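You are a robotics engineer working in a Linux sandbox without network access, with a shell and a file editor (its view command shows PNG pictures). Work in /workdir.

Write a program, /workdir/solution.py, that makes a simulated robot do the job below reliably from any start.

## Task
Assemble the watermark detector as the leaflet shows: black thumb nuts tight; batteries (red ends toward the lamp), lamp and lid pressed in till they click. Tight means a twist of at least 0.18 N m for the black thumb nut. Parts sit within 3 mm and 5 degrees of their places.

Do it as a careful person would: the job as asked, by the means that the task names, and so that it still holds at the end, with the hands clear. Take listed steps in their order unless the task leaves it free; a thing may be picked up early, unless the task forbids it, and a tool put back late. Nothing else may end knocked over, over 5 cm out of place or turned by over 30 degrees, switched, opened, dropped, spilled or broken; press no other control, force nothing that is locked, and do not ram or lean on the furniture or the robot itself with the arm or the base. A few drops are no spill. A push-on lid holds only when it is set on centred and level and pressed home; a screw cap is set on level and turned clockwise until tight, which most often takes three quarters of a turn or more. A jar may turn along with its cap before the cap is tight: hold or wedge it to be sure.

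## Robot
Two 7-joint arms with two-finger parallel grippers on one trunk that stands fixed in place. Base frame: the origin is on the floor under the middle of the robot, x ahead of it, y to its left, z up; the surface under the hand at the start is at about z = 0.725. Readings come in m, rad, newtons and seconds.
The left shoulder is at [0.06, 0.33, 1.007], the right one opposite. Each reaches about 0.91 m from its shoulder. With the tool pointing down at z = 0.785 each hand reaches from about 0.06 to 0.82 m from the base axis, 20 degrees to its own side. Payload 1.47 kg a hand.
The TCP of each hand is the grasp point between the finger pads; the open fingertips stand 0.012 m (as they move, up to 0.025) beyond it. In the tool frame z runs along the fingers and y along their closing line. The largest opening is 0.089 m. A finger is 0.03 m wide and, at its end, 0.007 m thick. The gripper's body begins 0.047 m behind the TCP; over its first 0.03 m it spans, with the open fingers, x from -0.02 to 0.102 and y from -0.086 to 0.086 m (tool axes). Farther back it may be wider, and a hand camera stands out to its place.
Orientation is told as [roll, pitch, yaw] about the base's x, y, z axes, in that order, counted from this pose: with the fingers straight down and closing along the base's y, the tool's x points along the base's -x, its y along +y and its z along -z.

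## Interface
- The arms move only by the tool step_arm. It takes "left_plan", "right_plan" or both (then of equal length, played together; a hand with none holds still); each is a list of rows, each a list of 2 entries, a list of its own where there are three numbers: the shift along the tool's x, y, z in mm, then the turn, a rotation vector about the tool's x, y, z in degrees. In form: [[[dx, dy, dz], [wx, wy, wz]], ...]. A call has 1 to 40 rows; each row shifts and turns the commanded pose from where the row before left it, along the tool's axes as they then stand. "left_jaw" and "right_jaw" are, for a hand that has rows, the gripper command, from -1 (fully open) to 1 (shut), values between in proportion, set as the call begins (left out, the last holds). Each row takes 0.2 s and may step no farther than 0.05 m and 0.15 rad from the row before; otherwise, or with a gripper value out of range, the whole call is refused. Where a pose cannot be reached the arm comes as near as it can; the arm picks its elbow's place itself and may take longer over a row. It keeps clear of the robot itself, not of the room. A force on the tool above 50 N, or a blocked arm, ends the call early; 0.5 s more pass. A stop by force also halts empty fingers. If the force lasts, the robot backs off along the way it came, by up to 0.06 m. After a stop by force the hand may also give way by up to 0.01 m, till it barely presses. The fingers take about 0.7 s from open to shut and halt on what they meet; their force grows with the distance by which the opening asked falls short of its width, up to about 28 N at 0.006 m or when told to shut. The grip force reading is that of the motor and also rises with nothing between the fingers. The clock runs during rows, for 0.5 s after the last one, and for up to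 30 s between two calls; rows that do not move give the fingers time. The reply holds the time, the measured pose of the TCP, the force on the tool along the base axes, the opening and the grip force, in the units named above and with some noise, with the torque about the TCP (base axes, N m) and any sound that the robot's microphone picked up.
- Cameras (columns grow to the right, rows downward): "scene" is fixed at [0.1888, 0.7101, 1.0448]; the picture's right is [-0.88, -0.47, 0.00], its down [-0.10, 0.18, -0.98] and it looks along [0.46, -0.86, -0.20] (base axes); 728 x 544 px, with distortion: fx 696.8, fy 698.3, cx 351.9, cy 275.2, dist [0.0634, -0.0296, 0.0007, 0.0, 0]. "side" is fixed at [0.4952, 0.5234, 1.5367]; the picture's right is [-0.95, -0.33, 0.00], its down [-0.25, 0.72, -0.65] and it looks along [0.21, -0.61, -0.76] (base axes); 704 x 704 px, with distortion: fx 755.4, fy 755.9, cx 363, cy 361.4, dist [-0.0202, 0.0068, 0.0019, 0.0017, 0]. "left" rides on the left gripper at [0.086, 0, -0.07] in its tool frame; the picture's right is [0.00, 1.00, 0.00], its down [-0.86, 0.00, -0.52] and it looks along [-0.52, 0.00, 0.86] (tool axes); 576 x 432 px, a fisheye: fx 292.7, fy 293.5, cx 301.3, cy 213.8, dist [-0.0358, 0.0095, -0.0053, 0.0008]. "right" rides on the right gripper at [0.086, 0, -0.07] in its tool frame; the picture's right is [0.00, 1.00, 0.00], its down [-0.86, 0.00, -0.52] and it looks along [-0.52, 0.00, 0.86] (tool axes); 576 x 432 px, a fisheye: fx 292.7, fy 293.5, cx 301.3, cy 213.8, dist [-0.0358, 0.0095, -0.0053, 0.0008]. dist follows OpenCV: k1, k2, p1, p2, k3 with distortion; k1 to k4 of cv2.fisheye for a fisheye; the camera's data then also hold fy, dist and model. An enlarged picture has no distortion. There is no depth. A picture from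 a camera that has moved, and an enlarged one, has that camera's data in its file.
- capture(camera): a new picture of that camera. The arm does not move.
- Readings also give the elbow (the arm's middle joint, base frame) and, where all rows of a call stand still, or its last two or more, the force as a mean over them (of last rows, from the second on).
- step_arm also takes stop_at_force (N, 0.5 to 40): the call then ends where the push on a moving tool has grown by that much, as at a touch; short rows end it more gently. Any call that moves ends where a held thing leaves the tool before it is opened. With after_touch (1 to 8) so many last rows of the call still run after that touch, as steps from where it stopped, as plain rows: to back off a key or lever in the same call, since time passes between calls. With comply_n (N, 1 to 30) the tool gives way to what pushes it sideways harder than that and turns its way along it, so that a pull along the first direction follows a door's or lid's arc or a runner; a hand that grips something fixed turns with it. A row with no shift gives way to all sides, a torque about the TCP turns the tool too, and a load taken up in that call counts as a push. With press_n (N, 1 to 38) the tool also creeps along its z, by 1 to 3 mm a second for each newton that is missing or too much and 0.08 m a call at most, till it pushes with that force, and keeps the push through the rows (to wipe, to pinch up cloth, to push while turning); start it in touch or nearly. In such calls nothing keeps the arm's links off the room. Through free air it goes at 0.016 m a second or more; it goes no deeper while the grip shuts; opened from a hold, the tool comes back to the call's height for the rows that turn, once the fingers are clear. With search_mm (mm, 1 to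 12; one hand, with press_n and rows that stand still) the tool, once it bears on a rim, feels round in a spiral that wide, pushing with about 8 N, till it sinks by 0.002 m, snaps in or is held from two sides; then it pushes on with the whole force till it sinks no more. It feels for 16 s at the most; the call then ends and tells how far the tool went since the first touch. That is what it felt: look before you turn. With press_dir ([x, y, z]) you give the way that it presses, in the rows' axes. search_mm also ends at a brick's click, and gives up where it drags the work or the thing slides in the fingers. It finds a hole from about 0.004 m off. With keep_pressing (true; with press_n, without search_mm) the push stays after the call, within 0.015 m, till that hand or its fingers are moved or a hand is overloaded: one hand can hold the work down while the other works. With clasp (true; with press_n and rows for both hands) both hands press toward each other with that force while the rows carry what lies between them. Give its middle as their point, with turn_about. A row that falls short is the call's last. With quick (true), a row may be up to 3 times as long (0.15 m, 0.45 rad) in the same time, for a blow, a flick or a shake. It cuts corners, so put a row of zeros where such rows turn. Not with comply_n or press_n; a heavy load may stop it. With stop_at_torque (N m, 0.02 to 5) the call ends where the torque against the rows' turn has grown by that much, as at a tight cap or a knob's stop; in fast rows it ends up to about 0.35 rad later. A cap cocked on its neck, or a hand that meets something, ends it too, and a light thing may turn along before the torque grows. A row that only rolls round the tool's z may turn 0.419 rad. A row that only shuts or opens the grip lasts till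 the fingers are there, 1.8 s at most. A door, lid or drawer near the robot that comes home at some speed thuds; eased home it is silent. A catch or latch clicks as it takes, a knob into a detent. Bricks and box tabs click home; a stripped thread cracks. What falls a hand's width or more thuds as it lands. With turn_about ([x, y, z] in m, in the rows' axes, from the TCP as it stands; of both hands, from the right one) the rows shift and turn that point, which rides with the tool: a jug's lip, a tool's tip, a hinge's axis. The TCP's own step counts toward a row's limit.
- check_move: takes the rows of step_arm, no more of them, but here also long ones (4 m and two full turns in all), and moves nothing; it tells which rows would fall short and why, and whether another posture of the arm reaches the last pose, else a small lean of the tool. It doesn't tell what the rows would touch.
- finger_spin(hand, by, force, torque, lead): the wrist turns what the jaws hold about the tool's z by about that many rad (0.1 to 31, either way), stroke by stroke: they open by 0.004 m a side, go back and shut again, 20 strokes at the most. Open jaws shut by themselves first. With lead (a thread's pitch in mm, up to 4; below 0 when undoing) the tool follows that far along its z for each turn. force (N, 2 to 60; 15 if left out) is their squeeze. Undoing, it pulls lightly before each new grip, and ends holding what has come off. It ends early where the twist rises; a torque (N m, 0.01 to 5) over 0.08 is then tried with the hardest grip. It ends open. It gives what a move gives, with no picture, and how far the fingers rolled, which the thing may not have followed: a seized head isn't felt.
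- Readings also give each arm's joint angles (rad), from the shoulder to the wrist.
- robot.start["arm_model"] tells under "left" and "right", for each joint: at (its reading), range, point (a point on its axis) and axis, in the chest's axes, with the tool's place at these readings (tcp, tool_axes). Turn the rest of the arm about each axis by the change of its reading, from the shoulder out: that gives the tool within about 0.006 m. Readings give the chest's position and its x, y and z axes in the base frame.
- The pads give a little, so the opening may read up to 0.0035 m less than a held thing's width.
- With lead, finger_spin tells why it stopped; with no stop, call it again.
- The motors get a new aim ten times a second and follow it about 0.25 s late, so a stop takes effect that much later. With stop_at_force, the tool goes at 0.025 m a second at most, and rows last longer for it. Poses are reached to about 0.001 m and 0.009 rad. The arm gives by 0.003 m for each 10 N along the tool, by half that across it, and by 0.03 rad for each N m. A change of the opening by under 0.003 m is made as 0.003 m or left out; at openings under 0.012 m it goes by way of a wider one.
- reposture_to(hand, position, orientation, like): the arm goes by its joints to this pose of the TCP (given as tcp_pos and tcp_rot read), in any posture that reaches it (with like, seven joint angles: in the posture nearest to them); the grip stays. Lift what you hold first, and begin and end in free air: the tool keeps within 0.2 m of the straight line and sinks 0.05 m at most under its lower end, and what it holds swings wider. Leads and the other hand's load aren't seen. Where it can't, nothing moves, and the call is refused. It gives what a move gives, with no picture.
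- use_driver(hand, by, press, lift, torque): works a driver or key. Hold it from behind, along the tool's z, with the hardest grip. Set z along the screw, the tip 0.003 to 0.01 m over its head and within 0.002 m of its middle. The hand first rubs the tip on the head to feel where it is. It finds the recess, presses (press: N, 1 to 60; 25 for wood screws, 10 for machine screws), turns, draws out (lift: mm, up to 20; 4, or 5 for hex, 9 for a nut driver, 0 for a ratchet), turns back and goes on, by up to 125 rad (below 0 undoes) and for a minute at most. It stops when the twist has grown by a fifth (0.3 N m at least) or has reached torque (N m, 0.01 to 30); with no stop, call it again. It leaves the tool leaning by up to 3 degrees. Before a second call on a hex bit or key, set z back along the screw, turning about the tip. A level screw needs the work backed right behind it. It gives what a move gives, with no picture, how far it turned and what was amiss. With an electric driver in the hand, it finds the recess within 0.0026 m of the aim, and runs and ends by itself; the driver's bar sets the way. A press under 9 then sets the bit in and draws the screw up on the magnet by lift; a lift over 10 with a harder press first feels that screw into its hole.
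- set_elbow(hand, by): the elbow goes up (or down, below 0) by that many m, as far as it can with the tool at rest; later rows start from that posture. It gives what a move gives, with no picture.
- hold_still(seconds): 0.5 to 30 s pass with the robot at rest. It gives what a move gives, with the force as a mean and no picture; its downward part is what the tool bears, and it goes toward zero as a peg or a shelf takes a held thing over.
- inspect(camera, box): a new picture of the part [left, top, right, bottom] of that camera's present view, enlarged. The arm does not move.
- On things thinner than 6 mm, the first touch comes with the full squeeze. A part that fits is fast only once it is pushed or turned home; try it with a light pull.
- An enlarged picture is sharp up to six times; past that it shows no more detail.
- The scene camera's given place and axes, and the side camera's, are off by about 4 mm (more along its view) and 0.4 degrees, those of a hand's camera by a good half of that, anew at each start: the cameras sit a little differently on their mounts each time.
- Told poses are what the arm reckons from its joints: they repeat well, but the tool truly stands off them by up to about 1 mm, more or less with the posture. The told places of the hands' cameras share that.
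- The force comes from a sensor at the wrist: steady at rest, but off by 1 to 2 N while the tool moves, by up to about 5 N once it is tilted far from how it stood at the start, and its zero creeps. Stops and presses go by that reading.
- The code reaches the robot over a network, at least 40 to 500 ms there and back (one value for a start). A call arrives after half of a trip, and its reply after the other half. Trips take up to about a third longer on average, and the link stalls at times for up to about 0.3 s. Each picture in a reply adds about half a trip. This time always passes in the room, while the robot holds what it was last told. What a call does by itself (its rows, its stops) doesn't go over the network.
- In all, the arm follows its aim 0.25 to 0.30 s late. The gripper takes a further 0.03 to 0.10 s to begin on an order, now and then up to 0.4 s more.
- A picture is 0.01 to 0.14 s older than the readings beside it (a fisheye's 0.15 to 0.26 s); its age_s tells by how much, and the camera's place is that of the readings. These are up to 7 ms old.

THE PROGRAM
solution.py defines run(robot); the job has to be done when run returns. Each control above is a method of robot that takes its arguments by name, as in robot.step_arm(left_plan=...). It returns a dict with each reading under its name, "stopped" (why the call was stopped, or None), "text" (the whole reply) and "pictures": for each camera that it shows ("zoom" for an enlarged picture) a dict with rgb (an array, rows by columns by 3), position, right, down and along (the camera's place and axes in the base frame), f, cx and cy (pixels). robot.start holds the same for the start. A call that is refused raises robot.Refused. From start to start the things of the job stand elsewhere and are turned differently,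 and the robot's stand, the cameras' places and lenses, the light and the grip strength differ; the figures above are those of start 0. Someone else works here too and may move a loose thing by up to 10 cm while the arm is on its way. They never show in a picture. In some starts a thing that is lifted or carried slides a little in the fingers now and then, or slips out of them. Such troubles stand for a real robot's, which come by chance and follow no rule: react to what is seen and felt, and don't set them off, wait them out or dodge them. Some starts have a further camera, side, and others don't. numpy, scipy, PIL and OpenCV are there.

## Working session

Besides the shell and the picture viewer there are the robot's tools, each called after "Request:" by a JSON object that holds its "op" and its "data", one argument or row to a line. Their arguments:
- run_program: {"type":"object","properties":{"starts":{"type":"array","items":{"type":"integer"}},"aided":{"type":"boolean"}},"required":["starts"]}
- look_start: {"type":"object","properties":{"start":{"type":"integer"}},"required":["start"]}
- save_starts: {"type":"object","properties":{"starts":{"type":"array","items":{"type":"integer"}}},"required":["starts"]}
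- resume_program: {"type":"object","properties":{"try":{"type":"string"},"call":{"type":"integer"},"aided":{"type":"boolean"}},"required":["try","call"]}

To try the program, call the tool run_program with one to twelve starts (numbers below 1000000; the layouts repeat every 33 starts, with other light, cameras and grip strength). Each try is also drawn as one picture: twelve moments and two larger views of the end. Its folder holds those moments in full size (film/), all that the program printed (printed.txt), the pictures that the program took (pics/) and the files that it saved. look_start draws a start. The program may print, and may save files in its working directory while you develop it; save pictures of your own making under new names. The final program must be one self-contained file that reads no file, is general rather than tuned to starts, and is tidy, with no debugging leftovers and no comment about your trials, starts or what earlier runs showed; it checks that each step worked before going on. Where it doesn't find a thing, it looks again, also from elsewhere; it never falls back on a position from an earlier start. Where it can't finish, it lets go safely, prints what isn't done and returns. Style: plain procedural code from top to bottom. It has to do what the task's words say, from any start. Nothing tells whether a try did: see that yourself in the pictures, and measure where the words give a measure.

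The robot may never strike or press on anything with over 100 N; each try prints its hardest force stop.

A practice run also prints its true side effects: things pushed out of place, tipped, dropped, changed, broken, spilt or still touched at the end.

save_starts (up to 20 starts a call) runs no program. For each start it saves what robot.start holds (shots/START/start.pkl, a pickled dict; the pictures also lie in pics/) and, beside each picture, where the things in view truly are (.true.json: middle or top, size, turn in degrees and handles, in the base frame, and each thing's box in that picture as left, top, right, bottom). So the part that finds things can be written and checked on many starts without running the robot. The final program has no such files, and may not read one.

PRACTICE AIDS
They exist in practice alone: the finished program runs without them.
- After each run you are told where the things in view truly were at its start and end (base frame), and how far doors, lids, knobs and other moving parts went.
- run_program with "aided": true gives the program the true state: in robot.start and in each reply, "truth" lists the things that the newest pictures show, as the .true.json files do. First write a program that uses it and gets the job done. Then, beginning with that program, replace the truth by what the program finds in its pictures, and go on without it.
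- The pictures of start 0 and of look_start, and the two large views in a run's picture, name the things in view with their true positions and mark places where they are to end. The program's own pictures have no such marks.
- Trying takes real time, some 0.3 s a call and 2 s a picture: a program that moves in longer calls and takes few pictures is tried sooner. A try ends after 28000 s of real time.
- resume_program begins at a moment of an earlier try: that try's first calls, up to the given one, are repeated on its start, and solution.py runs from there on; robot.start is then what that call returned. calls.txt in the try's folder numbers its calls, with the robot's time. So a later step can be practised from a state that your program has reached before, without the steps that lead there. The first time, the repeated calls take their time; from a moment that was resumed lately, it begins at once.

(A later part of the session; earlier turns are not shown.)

```bash
cd /workdir && cat src/e_plan.py
```

```text
# ---------------------------------------------------------------- planning

# seat: the part's middle in the base's frame; rim: how far above its seat it may first touch something;
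# rest: how far above its seat it stays until it is pressed or screwed home. All in millimetres.
Step = namedtuple("Step", "thing seat rim rest clicks")
STEPS = [
    Step(STAMP, (POCKET, 0, PLATE + 4), 16, 0, False),
    Step(BLOCK, (POCKET, 0, PLATE + 18), 8, 0, False),
    Step(FRAME, (POCKET, 0, PLATE + 31), 16, 0, False),
    Step(NUT, (POCKET, -POST, PLATE + 40.5), 10, 6, False),
    Step(NUT, (POCKET, POST, PLATE + 40.5), 10, 6, False),
    Step(FILTER, (SLOT, 0, PLATE + 21), 16, 0, False),
    Step(LAMP, (SOCKET, 0, PLATE + 16), 6, 1.3, True),
    Step(BATTERY, (TRAY, -9.5, PLATE + 7), 9, 4.6, True),
    Step(BATTERY, (TRAY, 9.5, PLATE + 7), 9, 4.6, True),
    Step(LID, (TRAY, 0, PLATE + 9.5), 14, 1.5, True),
]
TILTS = np.array([0, 15, -15, 30, -30, 45, 60]) * DEG
PAD = np.array([(x, 0, -z) for x in np.linspace(-15, 15, 16) for z in range(38)]) * MM
CAMERA_AND_WRIST = [box((70, 112), (-22, 22), (-104, -62), "finger"), box((27, 90), (-9, 9), (-150, -85), "finger"),
                    box((-48, 48), (-52, 52), (-300, -130), "finger")]
# Where the fingers can take hold of the base: how far along it, the width there, and the height of their tips.
HANDLES = [(33, 54.8, PLATE + 5), (SOCKET, 36.8, PLATE + 1.8), (TRAY - 8, 40, PLATE + 1.8)]
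# The axes along which a thing may be gripped, and what each costs; other things may be gripped along any.
GRIP_AXES = {FRAME.name: {0: 0}, NUT.name: {0: 0, 1: 0}, FILTER.name: {0: 2, 1: 0, 2: 0}, LAMP.name: {1: 0, 2: 0},
             BATTERY.name: {0: 0, 1: 2, 2: 2}}
# How far off their middle things may be gripped, in millimetres, and what each millimetre costs.
ASIDES = {FILTER.name: ((0, -6, 6, -12, 12), 0.03), BATTERY.name: ((0, -6, 6), 0.03), NUT.name: ((0, -4, -7), 0.25),
          FRAME.name: ((0, -16, 16, -32, 32), 0.08)}
ABOVE_SWITCH = box((-50, -29), (-48, -32), (PLATE, PLATE + 40), "red")
DETOUR, SLIDE, TURN_OVER = 3.0, 2.0, 30.0
SPARE = 11 * MM  # how much wider than a thing the fingers are as they come down on it


def seat_of(step):
    return pose(np.array(step.seat) * MM)


def built(count):
    """The solids of the base with its first parts in, in the base's frame."""
    return [(BASE.solids, np.eye(4))] + [(step.thing.solids, seat_of(step)) for step in STEPS[:count]]


def assembly(count):
    return [(solids, world.base @ T) for solids, T in built(count)]


def over_base(point):
    return np.all(np.abs(apply(inv(world.base), point)[:2]) < BASE.half[:2])


def off_seat(number, T):
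    """The shift and the turn by which the part at T is off its seat."""
    step = STEPS[number]
    offs = [untwist(inv(world.base @ seat_of(step)) @ T @ turn) for turn in symmetries(step.thing)]
    return min(offs, key=lambda off: norm(off[3:])) * [1, 1, 1, step.thing is not BATTERY, 1, 1]


def surroundings(part=None):
    """What stands on the table apart from the base and this part."""
    return [(other.thing.solids, other.pose) for other in world.loose if other is not part] + world.stands


def clearance(tools, gaps, bodies):
    """The least distance between the hand, at each of these poses and openings, and the bodies."""
    room = np.full(len(tools), np.inf)
    near = [(s, T) for solids, T in bodies for s in solids if len(tools)
            and norm(tools[:, :2, 3] - apply(T, s.centre)[:2], axis=1).min() < 0.17 + norm(s.half)]
    if not near:
        return room
    centres = np.array([apply(T, s.centre) for s, T in near])
    frames, halves = np.array([T[:3, :3] for _, T in near]), np.array([s.half for s, _ in near])
    gaps = np.broadcast_to(np.round(gaps, 4), room.shape)
    for gap in np.unique(gaps):
        hand = gripper(min(gap, WIDE_OPEN)) + CAMERA_AND_WRIST
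        middle, half = np.array([s.centre for s in hand]).T, np.array([s.half for s in hand]).T
        chosen = np.flatnonzero(gaps == gap)
        for some in np.array_split(chosen, 1 + len(chosen) * len(centres) // 4000):
            R, p = tools[some, None, :3, :3], tools[some, None, :3, 3]
            theirs = frames.swapaxes(-1, -2) @ R
            mine = np.broadcast_to(np.eye(3), theirs.shape)
            crossed = np.cross(mine[..., None, :], theirs[..., None, :, :]).reshape(theirs.shape[:2] + (9, 3))
            axes = np.concatenate([mine, theirs, unit(crossed)], 2)
            apart = axes @ ((centres - p)[..., None, :] @ R).swapaxes(-1, -2) - axes @ middle
            extent = np.abs(axes @ theirs.swapaxes(-1, -2)) @ halves[..., None] + np.abs(axes) @ half
            room[some] = (np.abs(apart) - extent).max(2).min((1, 2))
    return room


def footprint(bodies):
    """The map's cells that lie under the bodies."""
    grid = np.zeros(world.bare.shape, np.uint8)
    for solids, T in bodies:
        for s in solids:
            corners = apply(T, s.centre + s.half * np.array(list(product((-1, 1), repeat=3))))[:, :2]
            cells = np.round((corners - MAP_LOW) / MAP_STEP)[:, ::-1].astype(np.int32)
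            cv2.fillConvexPoly(grid, cv2.convexHull(cells), 1)
    return grid > 0


def room_map(bodies):
    """For each cell of the map, the distance to the bodies, to anything unknown and to the table's edge."""
    in_front = MAP_LOW[0] + np.arange(len(world.bare))[:, None] * MAP_STEP < world.leaflets
    return distance_transform_edt((world.bare | world.covered) & in_front & ~footprint(bodies)) * MAP_STEP


def room_at(room, points):
    cells = np.clip(np.round((points[..., :2] - MAP_LOW) / MAP_STEP).astype(int), 0, np.array(room.shape) - 1)
    return room[cells[..., 0], cells[..., 1]]


def lean_cost(tools):
    """The fingers should close level, and neither the camera nor the wrist may come down to the table."""
    tilt, slant = np.arcsin(np.clip(tools[..., 2, 0], -1, 1)), np.abs(tools[..., 2, 1])
    fine = (slant < 0.6) & (tools[..., 2, 2] < 0) & (tilt > -33 * DEG) & (tilt < 63 * DEG)
    return np.where(fine, (tilt / 0.6) ** 2 + (slant / 0.25) ** 2, np.inf)


def tips_over_table(tools, widths):
    up = tools[..., 2, :]
    return (up[..., 3] + up[..., 2] * reach_of_tips(widths) - np.abs(up[..., 0]) * 15 * MM
            - np.abs(up[..., 1]) * (widths / 2 + 13 * MM) - TABLE)


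def holds(thing, T):
    """Ways to grip the thing as it lies level at T: tool pose in its own frame, width and cost."""
    for k, cost in GRIP_AXES.get(thing.name, {0: 0, 1: 0, 2: 0}).items():
        if abs(T[2, k]) > 0.5:
            continue
        width, height, depths, turns = 2 * thing.half[k], half_height(thing, T), (13, 10, 6.5, 3), (0, 180)
        if thing is NUT and abs(T[2, 2]) > 0.5:
            turns = [a + b for a in (0, 180) for b in range(0, 90, 15)]
        elif thing is NUT or (thing is BATTERY and k > 0 and abs(T[2, 0]) < 0.5):
            height, depths = 0, (6.5, 3, 1.6)  # lying on its side, it is touched at half its height only
        depths = [d * MM for d in depths if d * MM < T[2, 3] + height - TABLE - 0.9 * MM]
        asides, rate = ASIDES.get(thing.name, ((0, -9, 9), 0.25))
        for turn, tilt, depth, aside in product(turns, TILTS, depths, asides):
            hand = pose(yaw=np.arctan2(T[1, k], T[0, k]) + (turn - 90) * DEG, pitch=tilt) @ FINGERS_DOWN
            pad = apply(hand, PAD + UP * reach_of_tips(width))
            lift = height - depth - pad[:, 2].min()
            middle = pad[pad[:, 2] + lift < height].mean(0)
            hand[:3, 3] = T[:3, 3] + [-middle[0], -middle[1], lift] + aside * MM * unit(hand[:3, 0] * [1, 1, 0])
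            wanted = min(depths[0], (10 if thing in (NUT, BATTERY) else 13) * MM)
            yield inv(T) @ hand, width, cost + ((depth - wanted) / (6 * MM)) ** 2 + abs(aside) * rate


def bite(thing, grips, widths):
    """How far the pads reach over the thing; a round one is touched along its axis only."""
    body, grid = thing.solids[0], np.array(list(product(np.linspace(-1, 1, 5), repeat=3)))
    points = grid * thing.half if body.axis is None else body.centre + grid * body.half * np.eye(3)[body.axis]
    local = (points - grips[:, None, :3, 3]) @ grips[:, :3, :3]
    return np.minimum(15 * MM - np.abs(local[..., 0]), reach_of_tips(widths)[:, None] - local[..., 2]).max(1)


def grasps(thing, start, *goals):
    """The ways to grip the thing at start. They also serve to set it down at the goals, where the fingertips may come
    to the table a little before it does."""
    rows = [row for T in (start, *goals) for row in holds(thing, levelled(T))]
    grip, width, cost = (np.array([row[k] for row in rows]) for k in range(3))
    grip = grip.reshape(-1, 4, 4)
    cost = np.where(bite(thing, grip, width) > 1.4 * MM, cost, np.inf)
    for T, least in [(start, 0.5)] + [(goal, -7) for goal in goals]:
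        height = tips_over_table(T @ grip, width) / MM
        cost = cost + np.where(height > least, lean_cost(T @ grip) + 0.6 * np.maximum(0.5 - height, 0), np.inf)
    keep = np.unique(np.round(grip, 4) + 0.0, axis=0, return_index=True)[1] if rows else np.arange(0)
    keep = keep[np.isfinite(cost[keep])]
    return SimpleNamespace(grip=grip[keep], width=width[keep], cost=cost[keep])


def letting_go(width):
    return np.maximum(width + 6 * MM, 14 * MM)


def seatings(number, T):
    """The grasps of a part lying at T with which the fingers have room at its seat."""
    step = STEPS[number]
    key = (number, tuple(np.round(T[2, :3], 2)), round((T[2, 3] - TABLE) / MM))
    if key not in world.seatings:
        ways = grasps(step.thing, T)
        seats = seat_of(step) @ np.array(symmetries(step.thing))
        tools = seats[:, None] @ ways.grip
        lean = lean_cost(tools)
        i, j = np.nonzero((lean < (0.01 if step.thing is NUT else np.inf)) & (np.abs(tools[..., 2, 1]) < 0.1))
        raised = pose(UP * (step.rest + (step.thing is BATTERY) * 1.8) * MM) @ tools[i, j]
        gaps = ways.width[j], letting_go(ways.width[j])
        room = np.minimum(*(clearance(raised, gap, built(number)) for gap in gaps))
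        cost = ways.cost[j] + lean[i, j] + crowding(room, 0.8 * MM)
        i, j, cost = (x[np.isfinite(cost)] for x in (i, j, cost))
        world.seatings[key] = SimpleNamespace(grip=ways.grip[j], width=ways.width[j], seat=seats[i], cost=cost)
    return world.seatings[key]


def effort(tools, gaps=WIDE_OPEN):
    """For each hand, the cost of working at these tool poses and of coming down to them."""
    high = tools.copy()
    high[..., 2, 3] = TRAVEL
    crowded = crowding(leaflet_room(tools, gaps), 8 * MM, MM)
    return np.array([(strain(hand, tools) + strain(hand, high)) / 2 + crowded for hand in HANDS])


def picking_costs(T, ways, bodies):
    """For each hand, the cost of gripping a thing at T in these ways; those that have just failed cost more."""
    grips, index = np.unique(np.round(ways.grip, 6), axis=0, return_inverse=True)
    widths = np.zeros(len(grips))
    widths[index.ravel()] = ways.width
    tools, gaps = T @ grips, widths + SPARE
    costs = effort(tools, gaps + 8 * MM) + crowding(clearance(tools, gaps, bodies), 2 * MM, 0.5 * MM)
    return (costs + sum(2 * (norm(tools - failed, axis=(1, 2)) < 0.1) for failed in world.failed))[:, index.ravel()]


def seating_effort(number, tools):
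    """A nut is turned all the way round, so the hand needs room at every roll."""
    if STEPS[number].thing is NUT:
        return effort(tools) + crowding(leaflet_room(tools).min(-1, keepdims=True, initial=1), 8 * MM)
    return effort(tools)


def alike(tools, costs):
    """Of the tool poses that are turned alike, one for all, and for each hand the least of their costs."""
    _, first, group = np.unique(np.round(tools[:, :3, :3], 2) + 0.0, axis=0, return_index=True, return_inverse=True)
    least = np.full((2, len(first)), np.inf)
    np.minimum.at(least, (slice(None), group.ravel()), costs)
    return tools[first], least[:, None]


def cheapest(costs, ways, **more):
    """The best of the ways by its costs for each hand; the hand that is at work already is slightly preferred."""
    costs = costs + np.array([[0.2 * (hand != world.active)] for hand in HANDS])
    if not np.isfinite(costs).any():
        return None
    h, k = np.unravel_index(costs.argmin(), costs.shape)
    return SimpleNamespace(**{**{name: values[k] for name, values in vars(ways).items()}, **more,
                              "hand": HANDS[h], "cost": costs[h, k]})


def direct_way(number, part):
    """How one hand can take the part to its seat; None if none can."""
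    ways = seatings(number, part.pose)
    if not len(ways.cost):
        return None
    costs = ways.cost + picking_costs(part.pose, ways, surroundings(part) + assembly(number))
    return cheapest(costs + seating_effort(number, world.base @ ways.seat @ ways.grip), ways, part=part, goal=None)


def free_places(part, side):
    """Poses at which the part can be set down with this side up, those near the base and with much room first."""
    room = room_map(surroundings(part) + assembly(0))
    spots = MAP_LOW + np.argwhere(room > norm(part.thing.half) + 15 * MM) * MAP_STEP
    middle = (world.base[:2, 3] + [0.45, 0]) / 2
    costs = norm(spots - middle, axis=1) - 2 * np.minimum(room_at(room, spots), 0.075)
    chosen = []
    for spot in spots[np.argsort(costs)[:3000]]:
        if len(chosen) < 10 and all(norm(spot - other) > 0.05 for other in chosen):
            chosen.append(spot)
    if not chosen:
        raise Trouble(f"there is no free place for the {part.thing.name}")
    return np.array([pose(np.r_[spot, 0], yaw) @ side for spot in chosen for yaw in np.arange(0, 360, 20) * DEG])


def quarter_turns(thing, T):
    """How many times the fingers have to turn the thing over till it stands as it will in its seat."""
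    upright = max((T @ turn)[2, 2] for turn in symmetries(thing))
    return round(np.arccos(np.clip(upright, -1, 1)) / (np.pi / 2)) + (thing is LAMP and abs(T[2, 1]) > 0.7)


def onward(number, side):
    """The grasps that bring a part lying on this side nearer to its seat, with all that they cost each hand."""
    thing, ways = STEPS[number].thing, seatings(number, side)
    costs = ways.cost + seating_effort(number, world.base @ ways.seat @ ways.grip)
    if np.isfinite(costs).any():
        return [(ways, costs)]
    turns = quarter_turns(thing, side)
    nearer = [grasps(thing, side, other) for other in sides(thing) if quarter_turns(thing, other) == turns - 1]
    return [(ways, np.tile(ways.cost + TURN_OVER * turns, (2, 1))) for ways in nearer if len(ways.cost)]


def detour(number, part, side):
    """How one hand can set the part down on this side where a hand can take it further; None if none can."""
    first = grasps(part.thing, part.pose, side)
    if not len(first.cost):
        return None
    bodies, goals, after = surroundings(part) + assembly(number), free_places(part, side), onward(number, side)
    picking = first.cost + picking_costs(part.pose, first, bodies)

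    def roughly(ways, costs):
        grips, least = alike(ways.grip, costs)
        return (least + effort(goals[:, None] @ grips)).min((0, 2))

    rough = roughly(first, picking) + np.min([roughly(*way) for way in after] + [np.full(len(goals), np.inf)], 0)
    rough += np.arange(len(goals)) * 0.002
    options = []
    for k in np.argsort(rough)[:np.isfinite(rough).sum()]:
        way = cheapest(picking + picking_costs(goals[k], first, bodies), first, part=part, goal=goals[k])
        if way:
            way.cost += DETOUR + min((costs + picking_costs(goals[k], ways, bodies)).min() for ways, costs in after)
            options += [way] * int(way.cost < np.inf)
        if len(options) == 6:
            break
    return best_way(options)


def best_way(ways):
    return min((way for way in ways if way and way.cost < np.inf), key=lambda way: way.cost, default=None)


def choose(number, parts):
    """The best way to go on with this step, with one of these parts."""
    thing = STEPS[number].thing
    way = best_way(direct_way(number, part) for part in parts)
    if way and way.cost < DETOUR + 1:
        return way
    return best_way([way] + [detour(number, part, side) for part in parts for side in sides(thing)
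                             if quarter_turns(thing, side) <= max(quarter_turns(thing, part.pose), not way)])


def outlook(number, bases):
    """What the steps from this one on would cost with the base at each of these places."""
    total, parts = np.zeros(len(bases)), list(world.loose)
    for n, step in list(enumerate(STEPS))[number:]:
        k = next((k for k, part in enumerate(parts) if part.thing is step.thing), None)
        part = None if k is None else parts.pop(k)
        T = part.pose if part and len(seatings(n, part.pose).cost) else RESTINGS[step.thing.name][0]
        ways, possible = seatings(n, T), np.isfinite(total)
        picking = np.minimum(picking_costs(T, ways, surroundings(part)), DETOUR * (1 + (step.thing is FILTER)))
        tools, least = alike(ways.seat @ ways.grip, ways.cost + picking)
        total[possible] += (least + seating_effort(n, bases[possible, None] @ tools)).min((0, 2))
    return total


def between(start, end, share):
    return pose(start[:3, 3] + (end[:3, 3] - start[:3, 3]) * share,
                heading(start) + wrap(heading(end) - heading(start)) * share)


def tips_at(point, yaw, tilt, gap, depth):
    """The tool pose at which the fingertips, up to this depth, are centred on the point and reach down to it."""
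    hand = pose(yaw=yaw, pitch=tilt) @ FINGERS_DOWN
    pad = apply(hand, PAD + UP * reach_of_tips(gap))
    lowest = pad[pad[:, 2] < pad[:, 2].min() + depth]
    return shifted(hand, point - np.r_[lowest[:, :2].mean(0), lowest[:, 2].min()])


def shoving(number, part):
    """How the closed fingertips can push the part on: into its seat if it lies nearly there, else to where it has room.
    It is kept away from the switch. None if there is no way."""
    bodies, middle, off = surroundings(part) + assembly(number), part.pose[:3, 3], off_seat(number, part.pose)
    points = apply(part.pose, np.array(list(product(np.linspace(-1, 1, 7), repeat=3))) * part.thing.half)
    shifts = np.array([pose(yaw=heading(world.base) + turn)[:3, 0] * length * MM
                       for turn in np.arange(0, 360, 15) * DEG for length in (30, 50, 75, 100, 130, 160)])
    swept = points + shifts[:, None, None] * np.linspace(0, 1, 14)[:, None, None]
    room, on_top = (room_at(room_map(these), swept[:, -1]).min(1) for these in (bodies, []))
    costs = (60 * buried(swept, bodies + [([ABOVE_SWITCH], world.base)]).mean(2).max(1) + 10 * norm(shifts, axis=1)
             + 0.15 * np.maximum(45 - room / MM, 0) + crowding(on_top, 10 * MM))
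    if norm(off[:2]) < 12 * MM and norm(off[3:]) < 20 * DEG:
        inward = unit(np.array([off[4], -off[3]]) * 30 * MM - off[:2]) * max(norm(off[:2]), 2 * MM)
        shifts, costs = np.r_[shifts, [world.base[:3, :2] @ inward]], np.r_[costs, -10]
    rows = []
    for k in np.argsort(costs)[:40]:
        ahead = unit(shifts[k])
        path = points[np.abs((points - middle) @ np.cross(UP, ahead)) < 15.5 * MM]
        rear = ((path - middle) @ ahead).min()
        top = path[(path - middle) @ ahead < rear + 4 * MM, 2].max()
        for depth, spare, side, tilt in product((4, 7, 13), (11, 18), (-90, 90), TILTS[:5]):
            tips = np.r_[(middle + ahead * (rear - spare * MM))[:2], max(top - depth * MM, TABLE + MM)]
            start = tips_at(tips, np.arctan2(ahead[1], ahead[0]) + side * DEG, tilt, 0.0, 0.5 * MM)
            rows.append((start, shifts[k] + ahead * (5 + spare - 11) * MM, costs[k] + 8 / depth + 0.05 * spare))
    start, shift, cost = map(np.array, zip(*rows))
    tools = np.array([[shifted(T, by * share) for T, by in zip(start, shift)] for share in np.linspace(0, 1, 6)])
    room = np.min([clearance(at, 0.0, bodies) for at in tools]
                  + [clearance(start, 0.0, [(part.thing.solids, part.pose)])], 0)
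    cost += 3 * lean_cost(start) + crowding(room, MM)
    return cheapest(cost + effort(tools, 0.0).max(1), SimpleNamespace(start=start, shift=shift))


def handles(number):
    """The grasps of the base, in its own frame, with room for the fingers."""
    grip, width, cost = map(np.array, zip(*[
        (tips_at(np.array([along, 0, low]) * MM, side, tilt, width * MM, 5 * MM), width * MM,
         (tilt / 0.6) ** 2 + 0.5 * (low < PLATE + 3))
        for (along, width, low), side, tilt in product(HANDLES, (0, np.pi), TILTS[:5])]))
    cost += np.where(clearance(grip, width + 10 * MM, built(number)) > 0.5 * MM, 0, np.inf)
    return SimpleNamespace(grip=grip, width=width, cost=cost)


def better_place(number):
    """How to slide the base to where the remaining steps go better; None if it is best left where it is."""
    present = outlook(number, world.base[None])[0]
    if present < 2 * SLIDE + 0.5 * (len(STEPS) - number):
        return None
    offsets = np.array(list(product(np.arange(-0.16, 0.01, 0.02), np.arange(-0.12, 0.13, 0.02),
                                    np.arange(-90, 91, 15) * DEG)))
    goals = np.array([pose(world.base[:3, 3] + [x, y, 0], heading(world.base) + turn) for x, y, turn in offsets])
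    paths = np.array([[between(world.base, goal, share) for share in np.linspace(0, 1, 13)] for goal in goals])
    rim = BASE.edges[(BASE.edges[:, 14] == 0) & (BASE.edges[:, 2] < 5.5 * MM)][::4, :3] * [1.02, 1.04, 0]
    room = room_at(room_map(surroundings()), rim @ paths[..., :3, :3].swapaxes(-1, -2) + paths[..., None, :3, 3]).min(2)
    clear = room[:, 1:].min(1) >= np.clip(room[0, 0], MAP_STEP, 15 * MM)
    goals, paths, offsets, room = (x[clear] for x in (goals, paths, offsets, room))
    ways = handles(number)
    tools = paths[:, ::2, None] @ ways.grip
    sliding = ways.cost + effort(tools).max(2)
    sliding[np.array([np.abs(np.diff(roll_of(hand, tools), axis=1)).max(1) > 2 for hand in HANDS])] = np.inf
    costs = SLIDE + 15 * norm(offsets[:, :2], axis=1) + np.abs(offsets[:, 2]) + 0.5 * sliding.min((0, 2))
    costs += 40 * np.maximum(0.04 - room[:, -1], 0)
    some = np.flatnonzero(np.isfinite(costs))
    totals = np.full(len(goals), np.inf)
    totals[some] = costs[some] + outlook(number, goals[some])
    for k in np.argsort(totals)[:10]:
        crowded = clearance(tools[k].reshape(-1, 4, 4), np.tile(ways.width, 7) + 10 * MM, surroundings())
        way = cheapest(sliding[:, k] + crowding(crowded.reshape(7, -1).min(0), 4 * MM), ways, goal=goals[k])
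        if way and totals[k] < present:
            return way
    return None
```

```bash
cd /workdir && cat src/x_debug.py; cat lg.sh; cat t18.py; cat t21.py; cat off.py
```

```text
import pickle, time, traceback, builtins
np.set_printoptions(precision=2, suppress=True, linewidth=250)
SHOWN, LOGF, RESUME, STOP_AT, TROUBLES, LAST = [0], open("log.txt", "w"), None, None, [], {}


def log(*a):
    builtins.print(f"[{world.reading['clock']:.0f} #{world.robot.n}]", *[np.round(x, 4) if isinstance(x, float) else x for x in a], file=LOGF, flush=True)


def print(*a):
    log("PRINT", *a)
    builtins.print(f"[{world.reading['clock']:.0f} p{world.placed}]", *a)


def six(T):
    return untwist(T) * np.repeat([1000, 57.3], 3)


def show(name, view, items, score, others=()):
    im = (255 * (view.rgb[..., ::-1] / 255) ** 0.7).astype(np.uint8).copy()
    for th, T in items:
        seen = outline(th, T, view, [o for o in others if o[0] is not th.solids or norm(o[1] - T) > 1e-6] + [view.hand])
        if seen.count < 3:
            continue
        _, _, off, found, px = find_edges(view, seen, 0.6 * MM)
        for a, o, f in zip(pixels(view, seen.place), off, found):
            cv2.circle(im, (int(a[0] * 16), int(a[1] * 16)), 16, (0, 255, 0) if f and abs(o) < max(.35 * MM, .8 * px) else (0, 0, 255), -1, cv2.LINE_AA, 4)
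    SHOWN[0] += 1
    name = f"v{SHOWN[0]:03d}_{name}"
    cv2.putText(im, name, (4, 14), 0, 0.5, (0, 255, 255))
    cv2.imwrite(name + ".jpg", im)
    lens = dict(view.lens); lens["rgb"] = cv2.imencode(".png", lens["rgb"])[1]
    pickle.dump(dict(pic=lens, tool=view.tool, gap=2 * (view.hand[0][2].centre[1] * -1 - 0.0035), mount=inv(view.told) @ view.camera, tint=view.table,
                     items=[(th.name, T) for th, T in items], base=world.base, placed=world.placed), open(name + ".pkl", "wb"))
    return name


class Counting:
    def __init__(self, robot, n=0):
        self.r, self.n, self.start, self.Refused = robot, n, robot.start, robot.Refused

    def __getattr__(self, name):
        def call(**kw):
            self.n += 1
            return getattr(self.r, name)(**kw)
        return call


ALL = {t.name: t for t in (BASE, STAMP, BLOCK, FRAME, NUT, FILTER, LAMP, BATTERY, LID)}


def freeze(x):
    if isinstance(x, Solid):
        return ("solid", tuple(x))
    if isinstance(x, SimpleNamespace):
        return ("thing", x.name) if hasattr(x, "edges") else ("ns", freeze(vars(x)))
    if isinstance(x, dict):
        return {k: freeze(v) for k, v in x.items()}
    if isinstance(x, list):
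        return [freeze(v) for v in x]
    if isinstance(x, tuple):
        return ("tuple", [freeze(v) for v in x])
    return x


def thaw(x):
    if isinstance(x, dict):
        return {k: thaw(v) for k, v in x.items()}
    if isinstance(x, list):
        return [thaw(v) for v in x]
    if isinstance(x, tuple):
        k, v = x
        return Solid(*v) if k == "solid" else ALL[v] if k == "thing" else SimpleNamespace(**thaw(v)) if k == "ns" else tuple(thaw(v))
    return x



def checkpoint(name, **extra):
    d = {k: v for k, v in vars(world).items() if k not in ("robot", "seatings")}
    pickle.dump(freeze(dict(world=d, extra=extra, n=world.robot.n)), open(f"cp_{name}.pk", "wb"))
    log("CHECKPOINT", name, "call", world.robot.n)


def restore(robot, path):
    d = thaw(pickle.load(open("/workdir/runs/" + path, "rb")))
    world.fastened, world.handled, world.dismissed = set(), set(), []
    vars(world).update(d["world"])
    world.tries, world.failed = [], []
    world.robot, world.seatings = Counting(robot, d["n"]), {}
    return SimpleNamespace(**d["extra"])


def state(hand):
    r = world.reading
    return f"tcp {np.array(r[hand + '_tcp_pos']) * 1000} F {r[hand + '_contact_force']} T {r[hand + '_torque']} gap {r[hand + '_finger_gap']} gf {r[hand + '_gripper_force']} j7 {last_joint(hand):.2f}"


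def hook(name, before=None, after=None):
    f = globals()[name]

    def wrapped(*a, **k):
        if before:
            before(*a, **k)
        try:
            r = f(*a, **k)
        except Trouble:
            if after and name in ("sight", "measure", "seat_height", "fit_base", "calibrate"):
                after("FAILED", *a, **k)
            raise
        if after:
            after(r, *a, **k)
        return r
    globals()[name] = wrapped


def a_look(view, *a):
    LAST["view"], LAST["fits"], LAST["base"] = view, [], None
    if len(a) == 1:
        log("  wide", show("wide", view, [], 0))


def a_judge(r, thing, *a, **k):
    LAST["fits"].append((thing, r[0], r[1]))


def best_fit(name, others=()):
    if not LAST["fits"]:
        return show(name, LAST["view"], [], 0)
    thing, T, score = max(LAST["fits"], key=lambda f: f[2])
    items = [(thing, T)] + ([(BASE, world.base)] if LAST["base"] is not None and world.base is not None else [])
    return f"{show(name, LAST['view'], items, score, list(others) + [(thing.solids, T)])} {thing.name} {np.array([f[2] for f in LAST['fits']])} at {T[:3, 3] * 1000} {heading(T) / DEG:.0f} base {LAST['base']}"


def a_fit(r, thing, *a, **k):
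    if thing is BASE:
        LAST["base"] = round(float(r[1]), 2)


def near_assembly():
    return [] if world.base is None else assembly(world.placed)


def a_play(r, hand, path, gap=None, settle=0, **o):
    notes = [l for l in world.reading["text"].split("\n") if l and "joints allow" not in l and not l.startswith(("left_", "right_", "clock", "chest"))]
    if notes or ("stop_at_torque" in o and twist_felt(hand) > 0.06):
        log("    play", hand, len(path), o, state(hand), [n[:110] for n in notes])


def b_step(number):
    log("STEP", number, STEPS[number].thing.name)
    if number not in LAST:
        LAST[number] = 1
        checkpoint(str(number))
    if number == STOP_AT:
        raise SystemExit


def a_way(w, *a):
    log("  way", w and (w.hand, round(w.cost, 2), "w", round(w.width * 1000), "grip", six(w.grip), "part", getattr(w, "part", None) and w.part.pose[:3, 3] * 1000, "goal", w.goal if w.goal is None else (w.goal[:2, 3] * 1000, round(heading(w.goal) / DEG))))


def a_measure(r, number, way):
    log("  measure", r or "", best_fit("measure", near_assembly()), "held", six(way.held @ way.grip), "base", world.base is not None and np.r_[world.base[:3, 3] * 1000, heading(world.base) / DEG])


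def a_lower(r, hand, *a):
    w = world.held
    log("  lowered", r, a, state(hand), "" if not w or w.goal is not None or world.base is None else six(inv(world.base @ pose(w.seat[:3, 3])) @ tool(hand) @ w.held @ inv(w.seat) @ pose(w.seat[:3, 3])))


hook("look", after=a_look)
hook("judge", after=a_judge)
hook("fit", after=a_fit)
hook("play", after=a_play)
hook("recognise", before=lambda *a: LAST.update(n=len(LAST["fits"])), after=lambda r, *a: LAST["n"] or log("  recognise", best_fit("rec")))


def a_fathom(r, thing, views, xy, known, seat):
    T, score = r
    names = [show("fathom", v, [] if T is None else [(thing, T)], score, known) for v in views]
    pickle.dump(freeze(dict(thing=thing, xy=xy, known=known, names=names, seat=seat)), open(names[0] + ".known", "wb"))
    log("  fathom", names, thing.name, xy * 1000, "score", score, T is not None and (T[:3, 3] * 1000, "up", T[2, :3], "heading", round(heading(T) / DEG)))


hook("fathom", after=a_fathom)
hook("put_aside", before=lambda way: log("  PUT ASIDE", state(way.hand)))
hook("remember", after=lambda r, thing, T: log("  FOUND", thing.name, T[:3, 3] * 1000, round(heading(T) / DEG)))
hook("sight", after=lambda r, *a: log("  sight", r or "", best_fit("sight", near_assembly())))
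hook("carry_out", before=b_step)
hook("choose", after=a_way)
hook("better_place", after=a_way)
hook("shoving", after=lambda w, n, part: log("  SHOVE", part.thing.name, part.pose[:3, 3] * 1000, w and (w.hand, round(w.cost, 2), w.start[:3, 3] * 1000, w.shift * 1000)))
hook("measure", after=a_measure)
hook("lower", after=a_lower)
hook("close_on", after=lambda r, hand, *a: log("  closed", state(hand)))
hook("seat_height", after=lambda r, n: log("  seat_height", r if isinstance(r, str) else r * 1000, best_fit("seat", near_assembly()[:n + 1])))
hook("unwind", before=lambda hand: log("  UNWIND", world.reading[hand + "_joint angles"]), after=lambda r, hand: log("  unwound", world.reading[hand + "_joint angles"]))
hook("screw", after=lambda r, *a: log("  screwed", a, r))
hook("calibrate", after=lambda r, hand: log("  calibrated", r or "", hand, world.calibrated, six(world.mount[hand])))
hook("slide_base", after=lambda r, way: log("  slid", np.r_[world.base[:3, 3] * 1000, heading(world.base) / DEG], LAST["base"], show("slid", LAST["view"], [(BASE, world.base)], 0)))
hook("fit_base", after=lambda r, view, *a: r and log("  base lost", LAST["base"], show("lost", view, [], 0)))
ATTEMPTS = 7
real_run, real_begin = run, begin


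def run(robot):
    global begin, prepare
    t0 = time.time()
    if RESUME:
        begin = lambda r: restore(robot, RESUME)
        first, real_carry = int(RESUME.split("_")[-1][:-3]), carry_out
        prepare = lambda: None
        globals()["carry_out"] = lambda n: n >= first and real_carry(n)
    try:
        real_run(Counting(robot))
    except SystemExit:
        pass
    except Exception:
        print(traceback.format_exc()[-900:])
    log("real seconds", time.time() - t0)
#!/bin/bash
# lg.sh RUN [from-pattern] [n]
sed 's/np.float64//g; s/array//g; s/  */ /g' runs/$1/log.txt | cut -c1-${W:-230} | awk -v p="${2:-.}" '$0~p{f=1} f' | head -${3:-60}
exec(open('/workdir/off.py').read())
import os
ims=[]
for f in sorted(f for p in sys.argv[1].split(',') for f in glob.glob(f'runs/{p}*.known')):
    k=thaw(pickle.load(open(f,'rb'))); dirn=os.path.dirname(f)
    vs=[load(f'{dirn}/{n}.pkl') for n in k['names']]
    th=k['thing']
    t=time.time(); T,s=fathom(th,[v for v,_ in vs],k['xy'],k['known'],k.get('seat',np.eye(4)))
    old=vs[0][1].items[0][1] if vs[0][1].items else None
    ch=min(norm(untwist(inv(old)@T@u)[3:]) for u in symmetries(th))/DEG
    print(f[5:-13],th.name[:10],round(s,2),T[:3,3]*1000,'up',T[2,:3],'moved',round(norm(T[:3,3]-old[:3,3])*1000,1),round(ch),'%.0fs'%(time.time()-t),flush=True)
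    if len(sys.argv)>2 or ch>10 or norm(T[:3,3]-old[:3,3])>0.002: ims+=[draw(v,[(th,T)],k['known']) for v,_ in vs]
if ims: montage(ims,4,sc=0.6)
exec(open('/workdir/off.py').read())
# seat_height look-alike false alarms, and false presence of the next part, on saved seat views of normal runs
for f in [f for r in sys.argv[1].split(',') for f in sorted(glob.glob(f'runs/{r}*/v*_seat.pkl'))]:
    v,d=load(f)
    if not d.items or d.base is None: continue
    th,T=d.items[0]; world.base=d.base
    n=min((k for k,s in enumerate(STEPS) if s.thing is th), key=lambda k: norm((d.base@seat_of(STEPS[k]))[:3,3]-T[:3,3]))
    step=STEPS[n]; seat=d.base@seat_of(step)
    def trial(n):
        step=STEPS[n]; seat=d.base@seat_of(step)
        T,s=best_of(judge(step.thing, shifted(seat, UP*dz*MM),[v],(0.3,0.3,3,2,2,1),assembly(n)) for dz in np.arange(0,step.rest+3.1,3))
        return T,s
    T,s=trial(n); a=turned_fit(th,T,v,assembly(n))[1]
    o=f'{f[5:]} {th.name[:8]} {s:.2f} alike {a:.2f} {"ALARM" if s<=max(SURE,0.8*a) else ""}'
    if n<9 and d.placed<=n+1:
        T2,s2=trial(n+1)
        T3,s3=judge(STEPS[n+1].thing,d.base@seat_of(STEPS[n+1]),[v],(5,5,5,10,10,10),assembly(n+1))
        o+=f' next {s2:.2f} {s3:.2f} {"GHOST" if max(s2,s3)>0.35 else ""}'
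    print(o,flush=True)
exec(open('/workdir/dv.py').read())
_x=open('/workdir/src/x_debug.py').read()
exec(_x[_x.index('def freeze'):_x.index('def checkpoint')])
def restore(path):
    d=thaw(pickle.load(open('/workdir/runs/'+path,'rb')))
    world.fastened, world.handled, world.dismissed = set(), set(), []
    vars(world).update(d['world']); world.seatings={}; world.failed=[]
def picture():
    im=np.stack([world.bare*120,(room_map(surroundings()+assembly(0))>0)*200,world.paper*150],-1).astype(np.uint8)
    for j,x in enumerate(world.leaflets):
        if x<1.09: im[int((x-MAP_LOW[0])/MAP_STEP),j]=255
    im[footprint(assembly(0))]=(255,0,255)
    im[footprint(surroundings())]=(0,0,255)
    return im[::-1,::-1]
```

```bash
cd /workdir && ls runs | tail -40; (timeout 550 python3 t18.py '036_start157/,036_start155/,036_start154/,036_start162/' all > /tmp/t18.txt 2>&1 &) ; timeout 550 python3 t21.py '036' > /tmp/t21.txt 2>&1; cat /tmp/t18.txt; grep -c . /tmp/t21.txt; grep -E 'ALARM|GHOST' /tmp/t21.txt
```

```text
027_start7
028_start7
029_start1
030_start67
030_start82
031_start69
031_start71
031_start73
031_start92
032_start70
032_start72
032_start88
032_start91
033_start102
033_start108
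033_start111
033_start114
033_start116
033_start117
034_start133
034_start135
034_start141
034_start144
034_start147
034_start149
034_start150
034_start151
034_start152
034_start153
035_start141
036_start154
036_start155
036_start157
036_start158
036_start159
036_start160
036_start161
036_start162
036_start163
036_start164
036_start154/v049 clear acry 0.97 [ 605.25 -445.09  735.  ] up [-0.  0. -1.] moved 0.0 0 7s
036_start155/v074 green filt 0.0 [773.26 297.7  756.  ] up [0. 0. 1.] moved 21.4 149 12s
036_start155/v076 green filt 0.01 [747.23 277.4  746.  ] up [ 0.  0. -1.] moved 3.2 0 13s
103
036_start154/v046_seat.pkl stamp pl 0.86 alike 0.86  next 0.46 0.59 GHOST
036_start155/v039_seat.pkl stamp pl 0.89 alike 0.90  next 0.40 0.57 GHOST
036_start158/v042_seat.pkl stamp pl 0.95 alike 0.94  next 0.36 0.59 GHOST
036_start159/v059_seat.pkl stamp pl 0.92 alike 0.92  next 0.51 0.54 GHOST
036_start160/v029_seat.pkl stamp pl 0.92 alike 0.92  next 0.50 0.39 GHOST
036_start161/v038_seat.pkl stamp pl 0.95 alike 0.95  next 0.48 0.64 GHOST
036_start162/v031_seat.pkl stamp pl 0.95 alike 0.93  next 0.49 0.57 GHOST
036_start163/v038_seat.pkl stamp pl 0.94 alike 0.94  next 0.50 0.61 GHOST
036_start164/v028_seat.pkl stamp pl 0.93 alike 0.93  next 0.48 0.49 GHOST
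```

```bash
cd /workdir && sleep 100; cat /tmp/t18.txt; ps aux | grep t18 | head -3
```

```text
036_start154/v049 clear acry 0.97 [ 605.25 -445.09  735.  ] up [-0.  0. -1.] moved 0.0 0 7s
036_start155/v074 green filt 0.0 [773.26 297.7  756.  ] up [0. 0. 1.] moved 21.4 149 12s
036_start155/v076 green filt 0.01 [747.23 277.4  746.  ] up [ 0.  0. -1.] moved 3.2 0 13s
036_start155/v078 green filt 0.02 [513.31 -17.78 767.41] up [-0.49  0.86 -0.15] moved 10.5 177 11s
036_start155/v081 green filt 0.71 [730.66  15.09 756.  ] up [0. 0. 1.] moved 0.0 0 11s
036_start155/v085 green filt 0.0 [789.32 277.13 749.  ] up [0. 1. 0.] moved 15.5 0 11s
036_start155/v087 green filt 0.01 [517.65 -14.48 761.44] up [-0.46 -0.72 -0.52] moved 22.5 150 11s
036_start155/v090 green filt 0.75 [730.26  15.03 756.  ] up [0. 0. 1.] moved 0.0 0 10s
036_start155/v094 green filt 0.0 [768.04 276.9  749.  ] up [ 0. -1. -0.] moved 18.9 180 11s
036_start155/v096 green filt 0.01 [526.85 -17.58 767.44] up [ 0.38  0.92 -0.03] moved 7.7 4 11s
036_start155/v099 green filt 0.75 [730.68  15.05 756.  ] up [0. 0. 1.] moved 0.0 0 11s
036_start155/v102 green filt 0.01 [773.44 276.8  746.  ] up [ 0. -0. -1.] moved 4.9 93 12s
agent     9539  0.0  0.0   7696  3268 ?        S    13:23   0:00 timeout 550 python3 t18.py 036_start157/,036_start155/,036_start154/,036_start162/ all
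agent     9568  0.0  0.0   4320  2660 ?        S    13:25   0:00 grep t18
```

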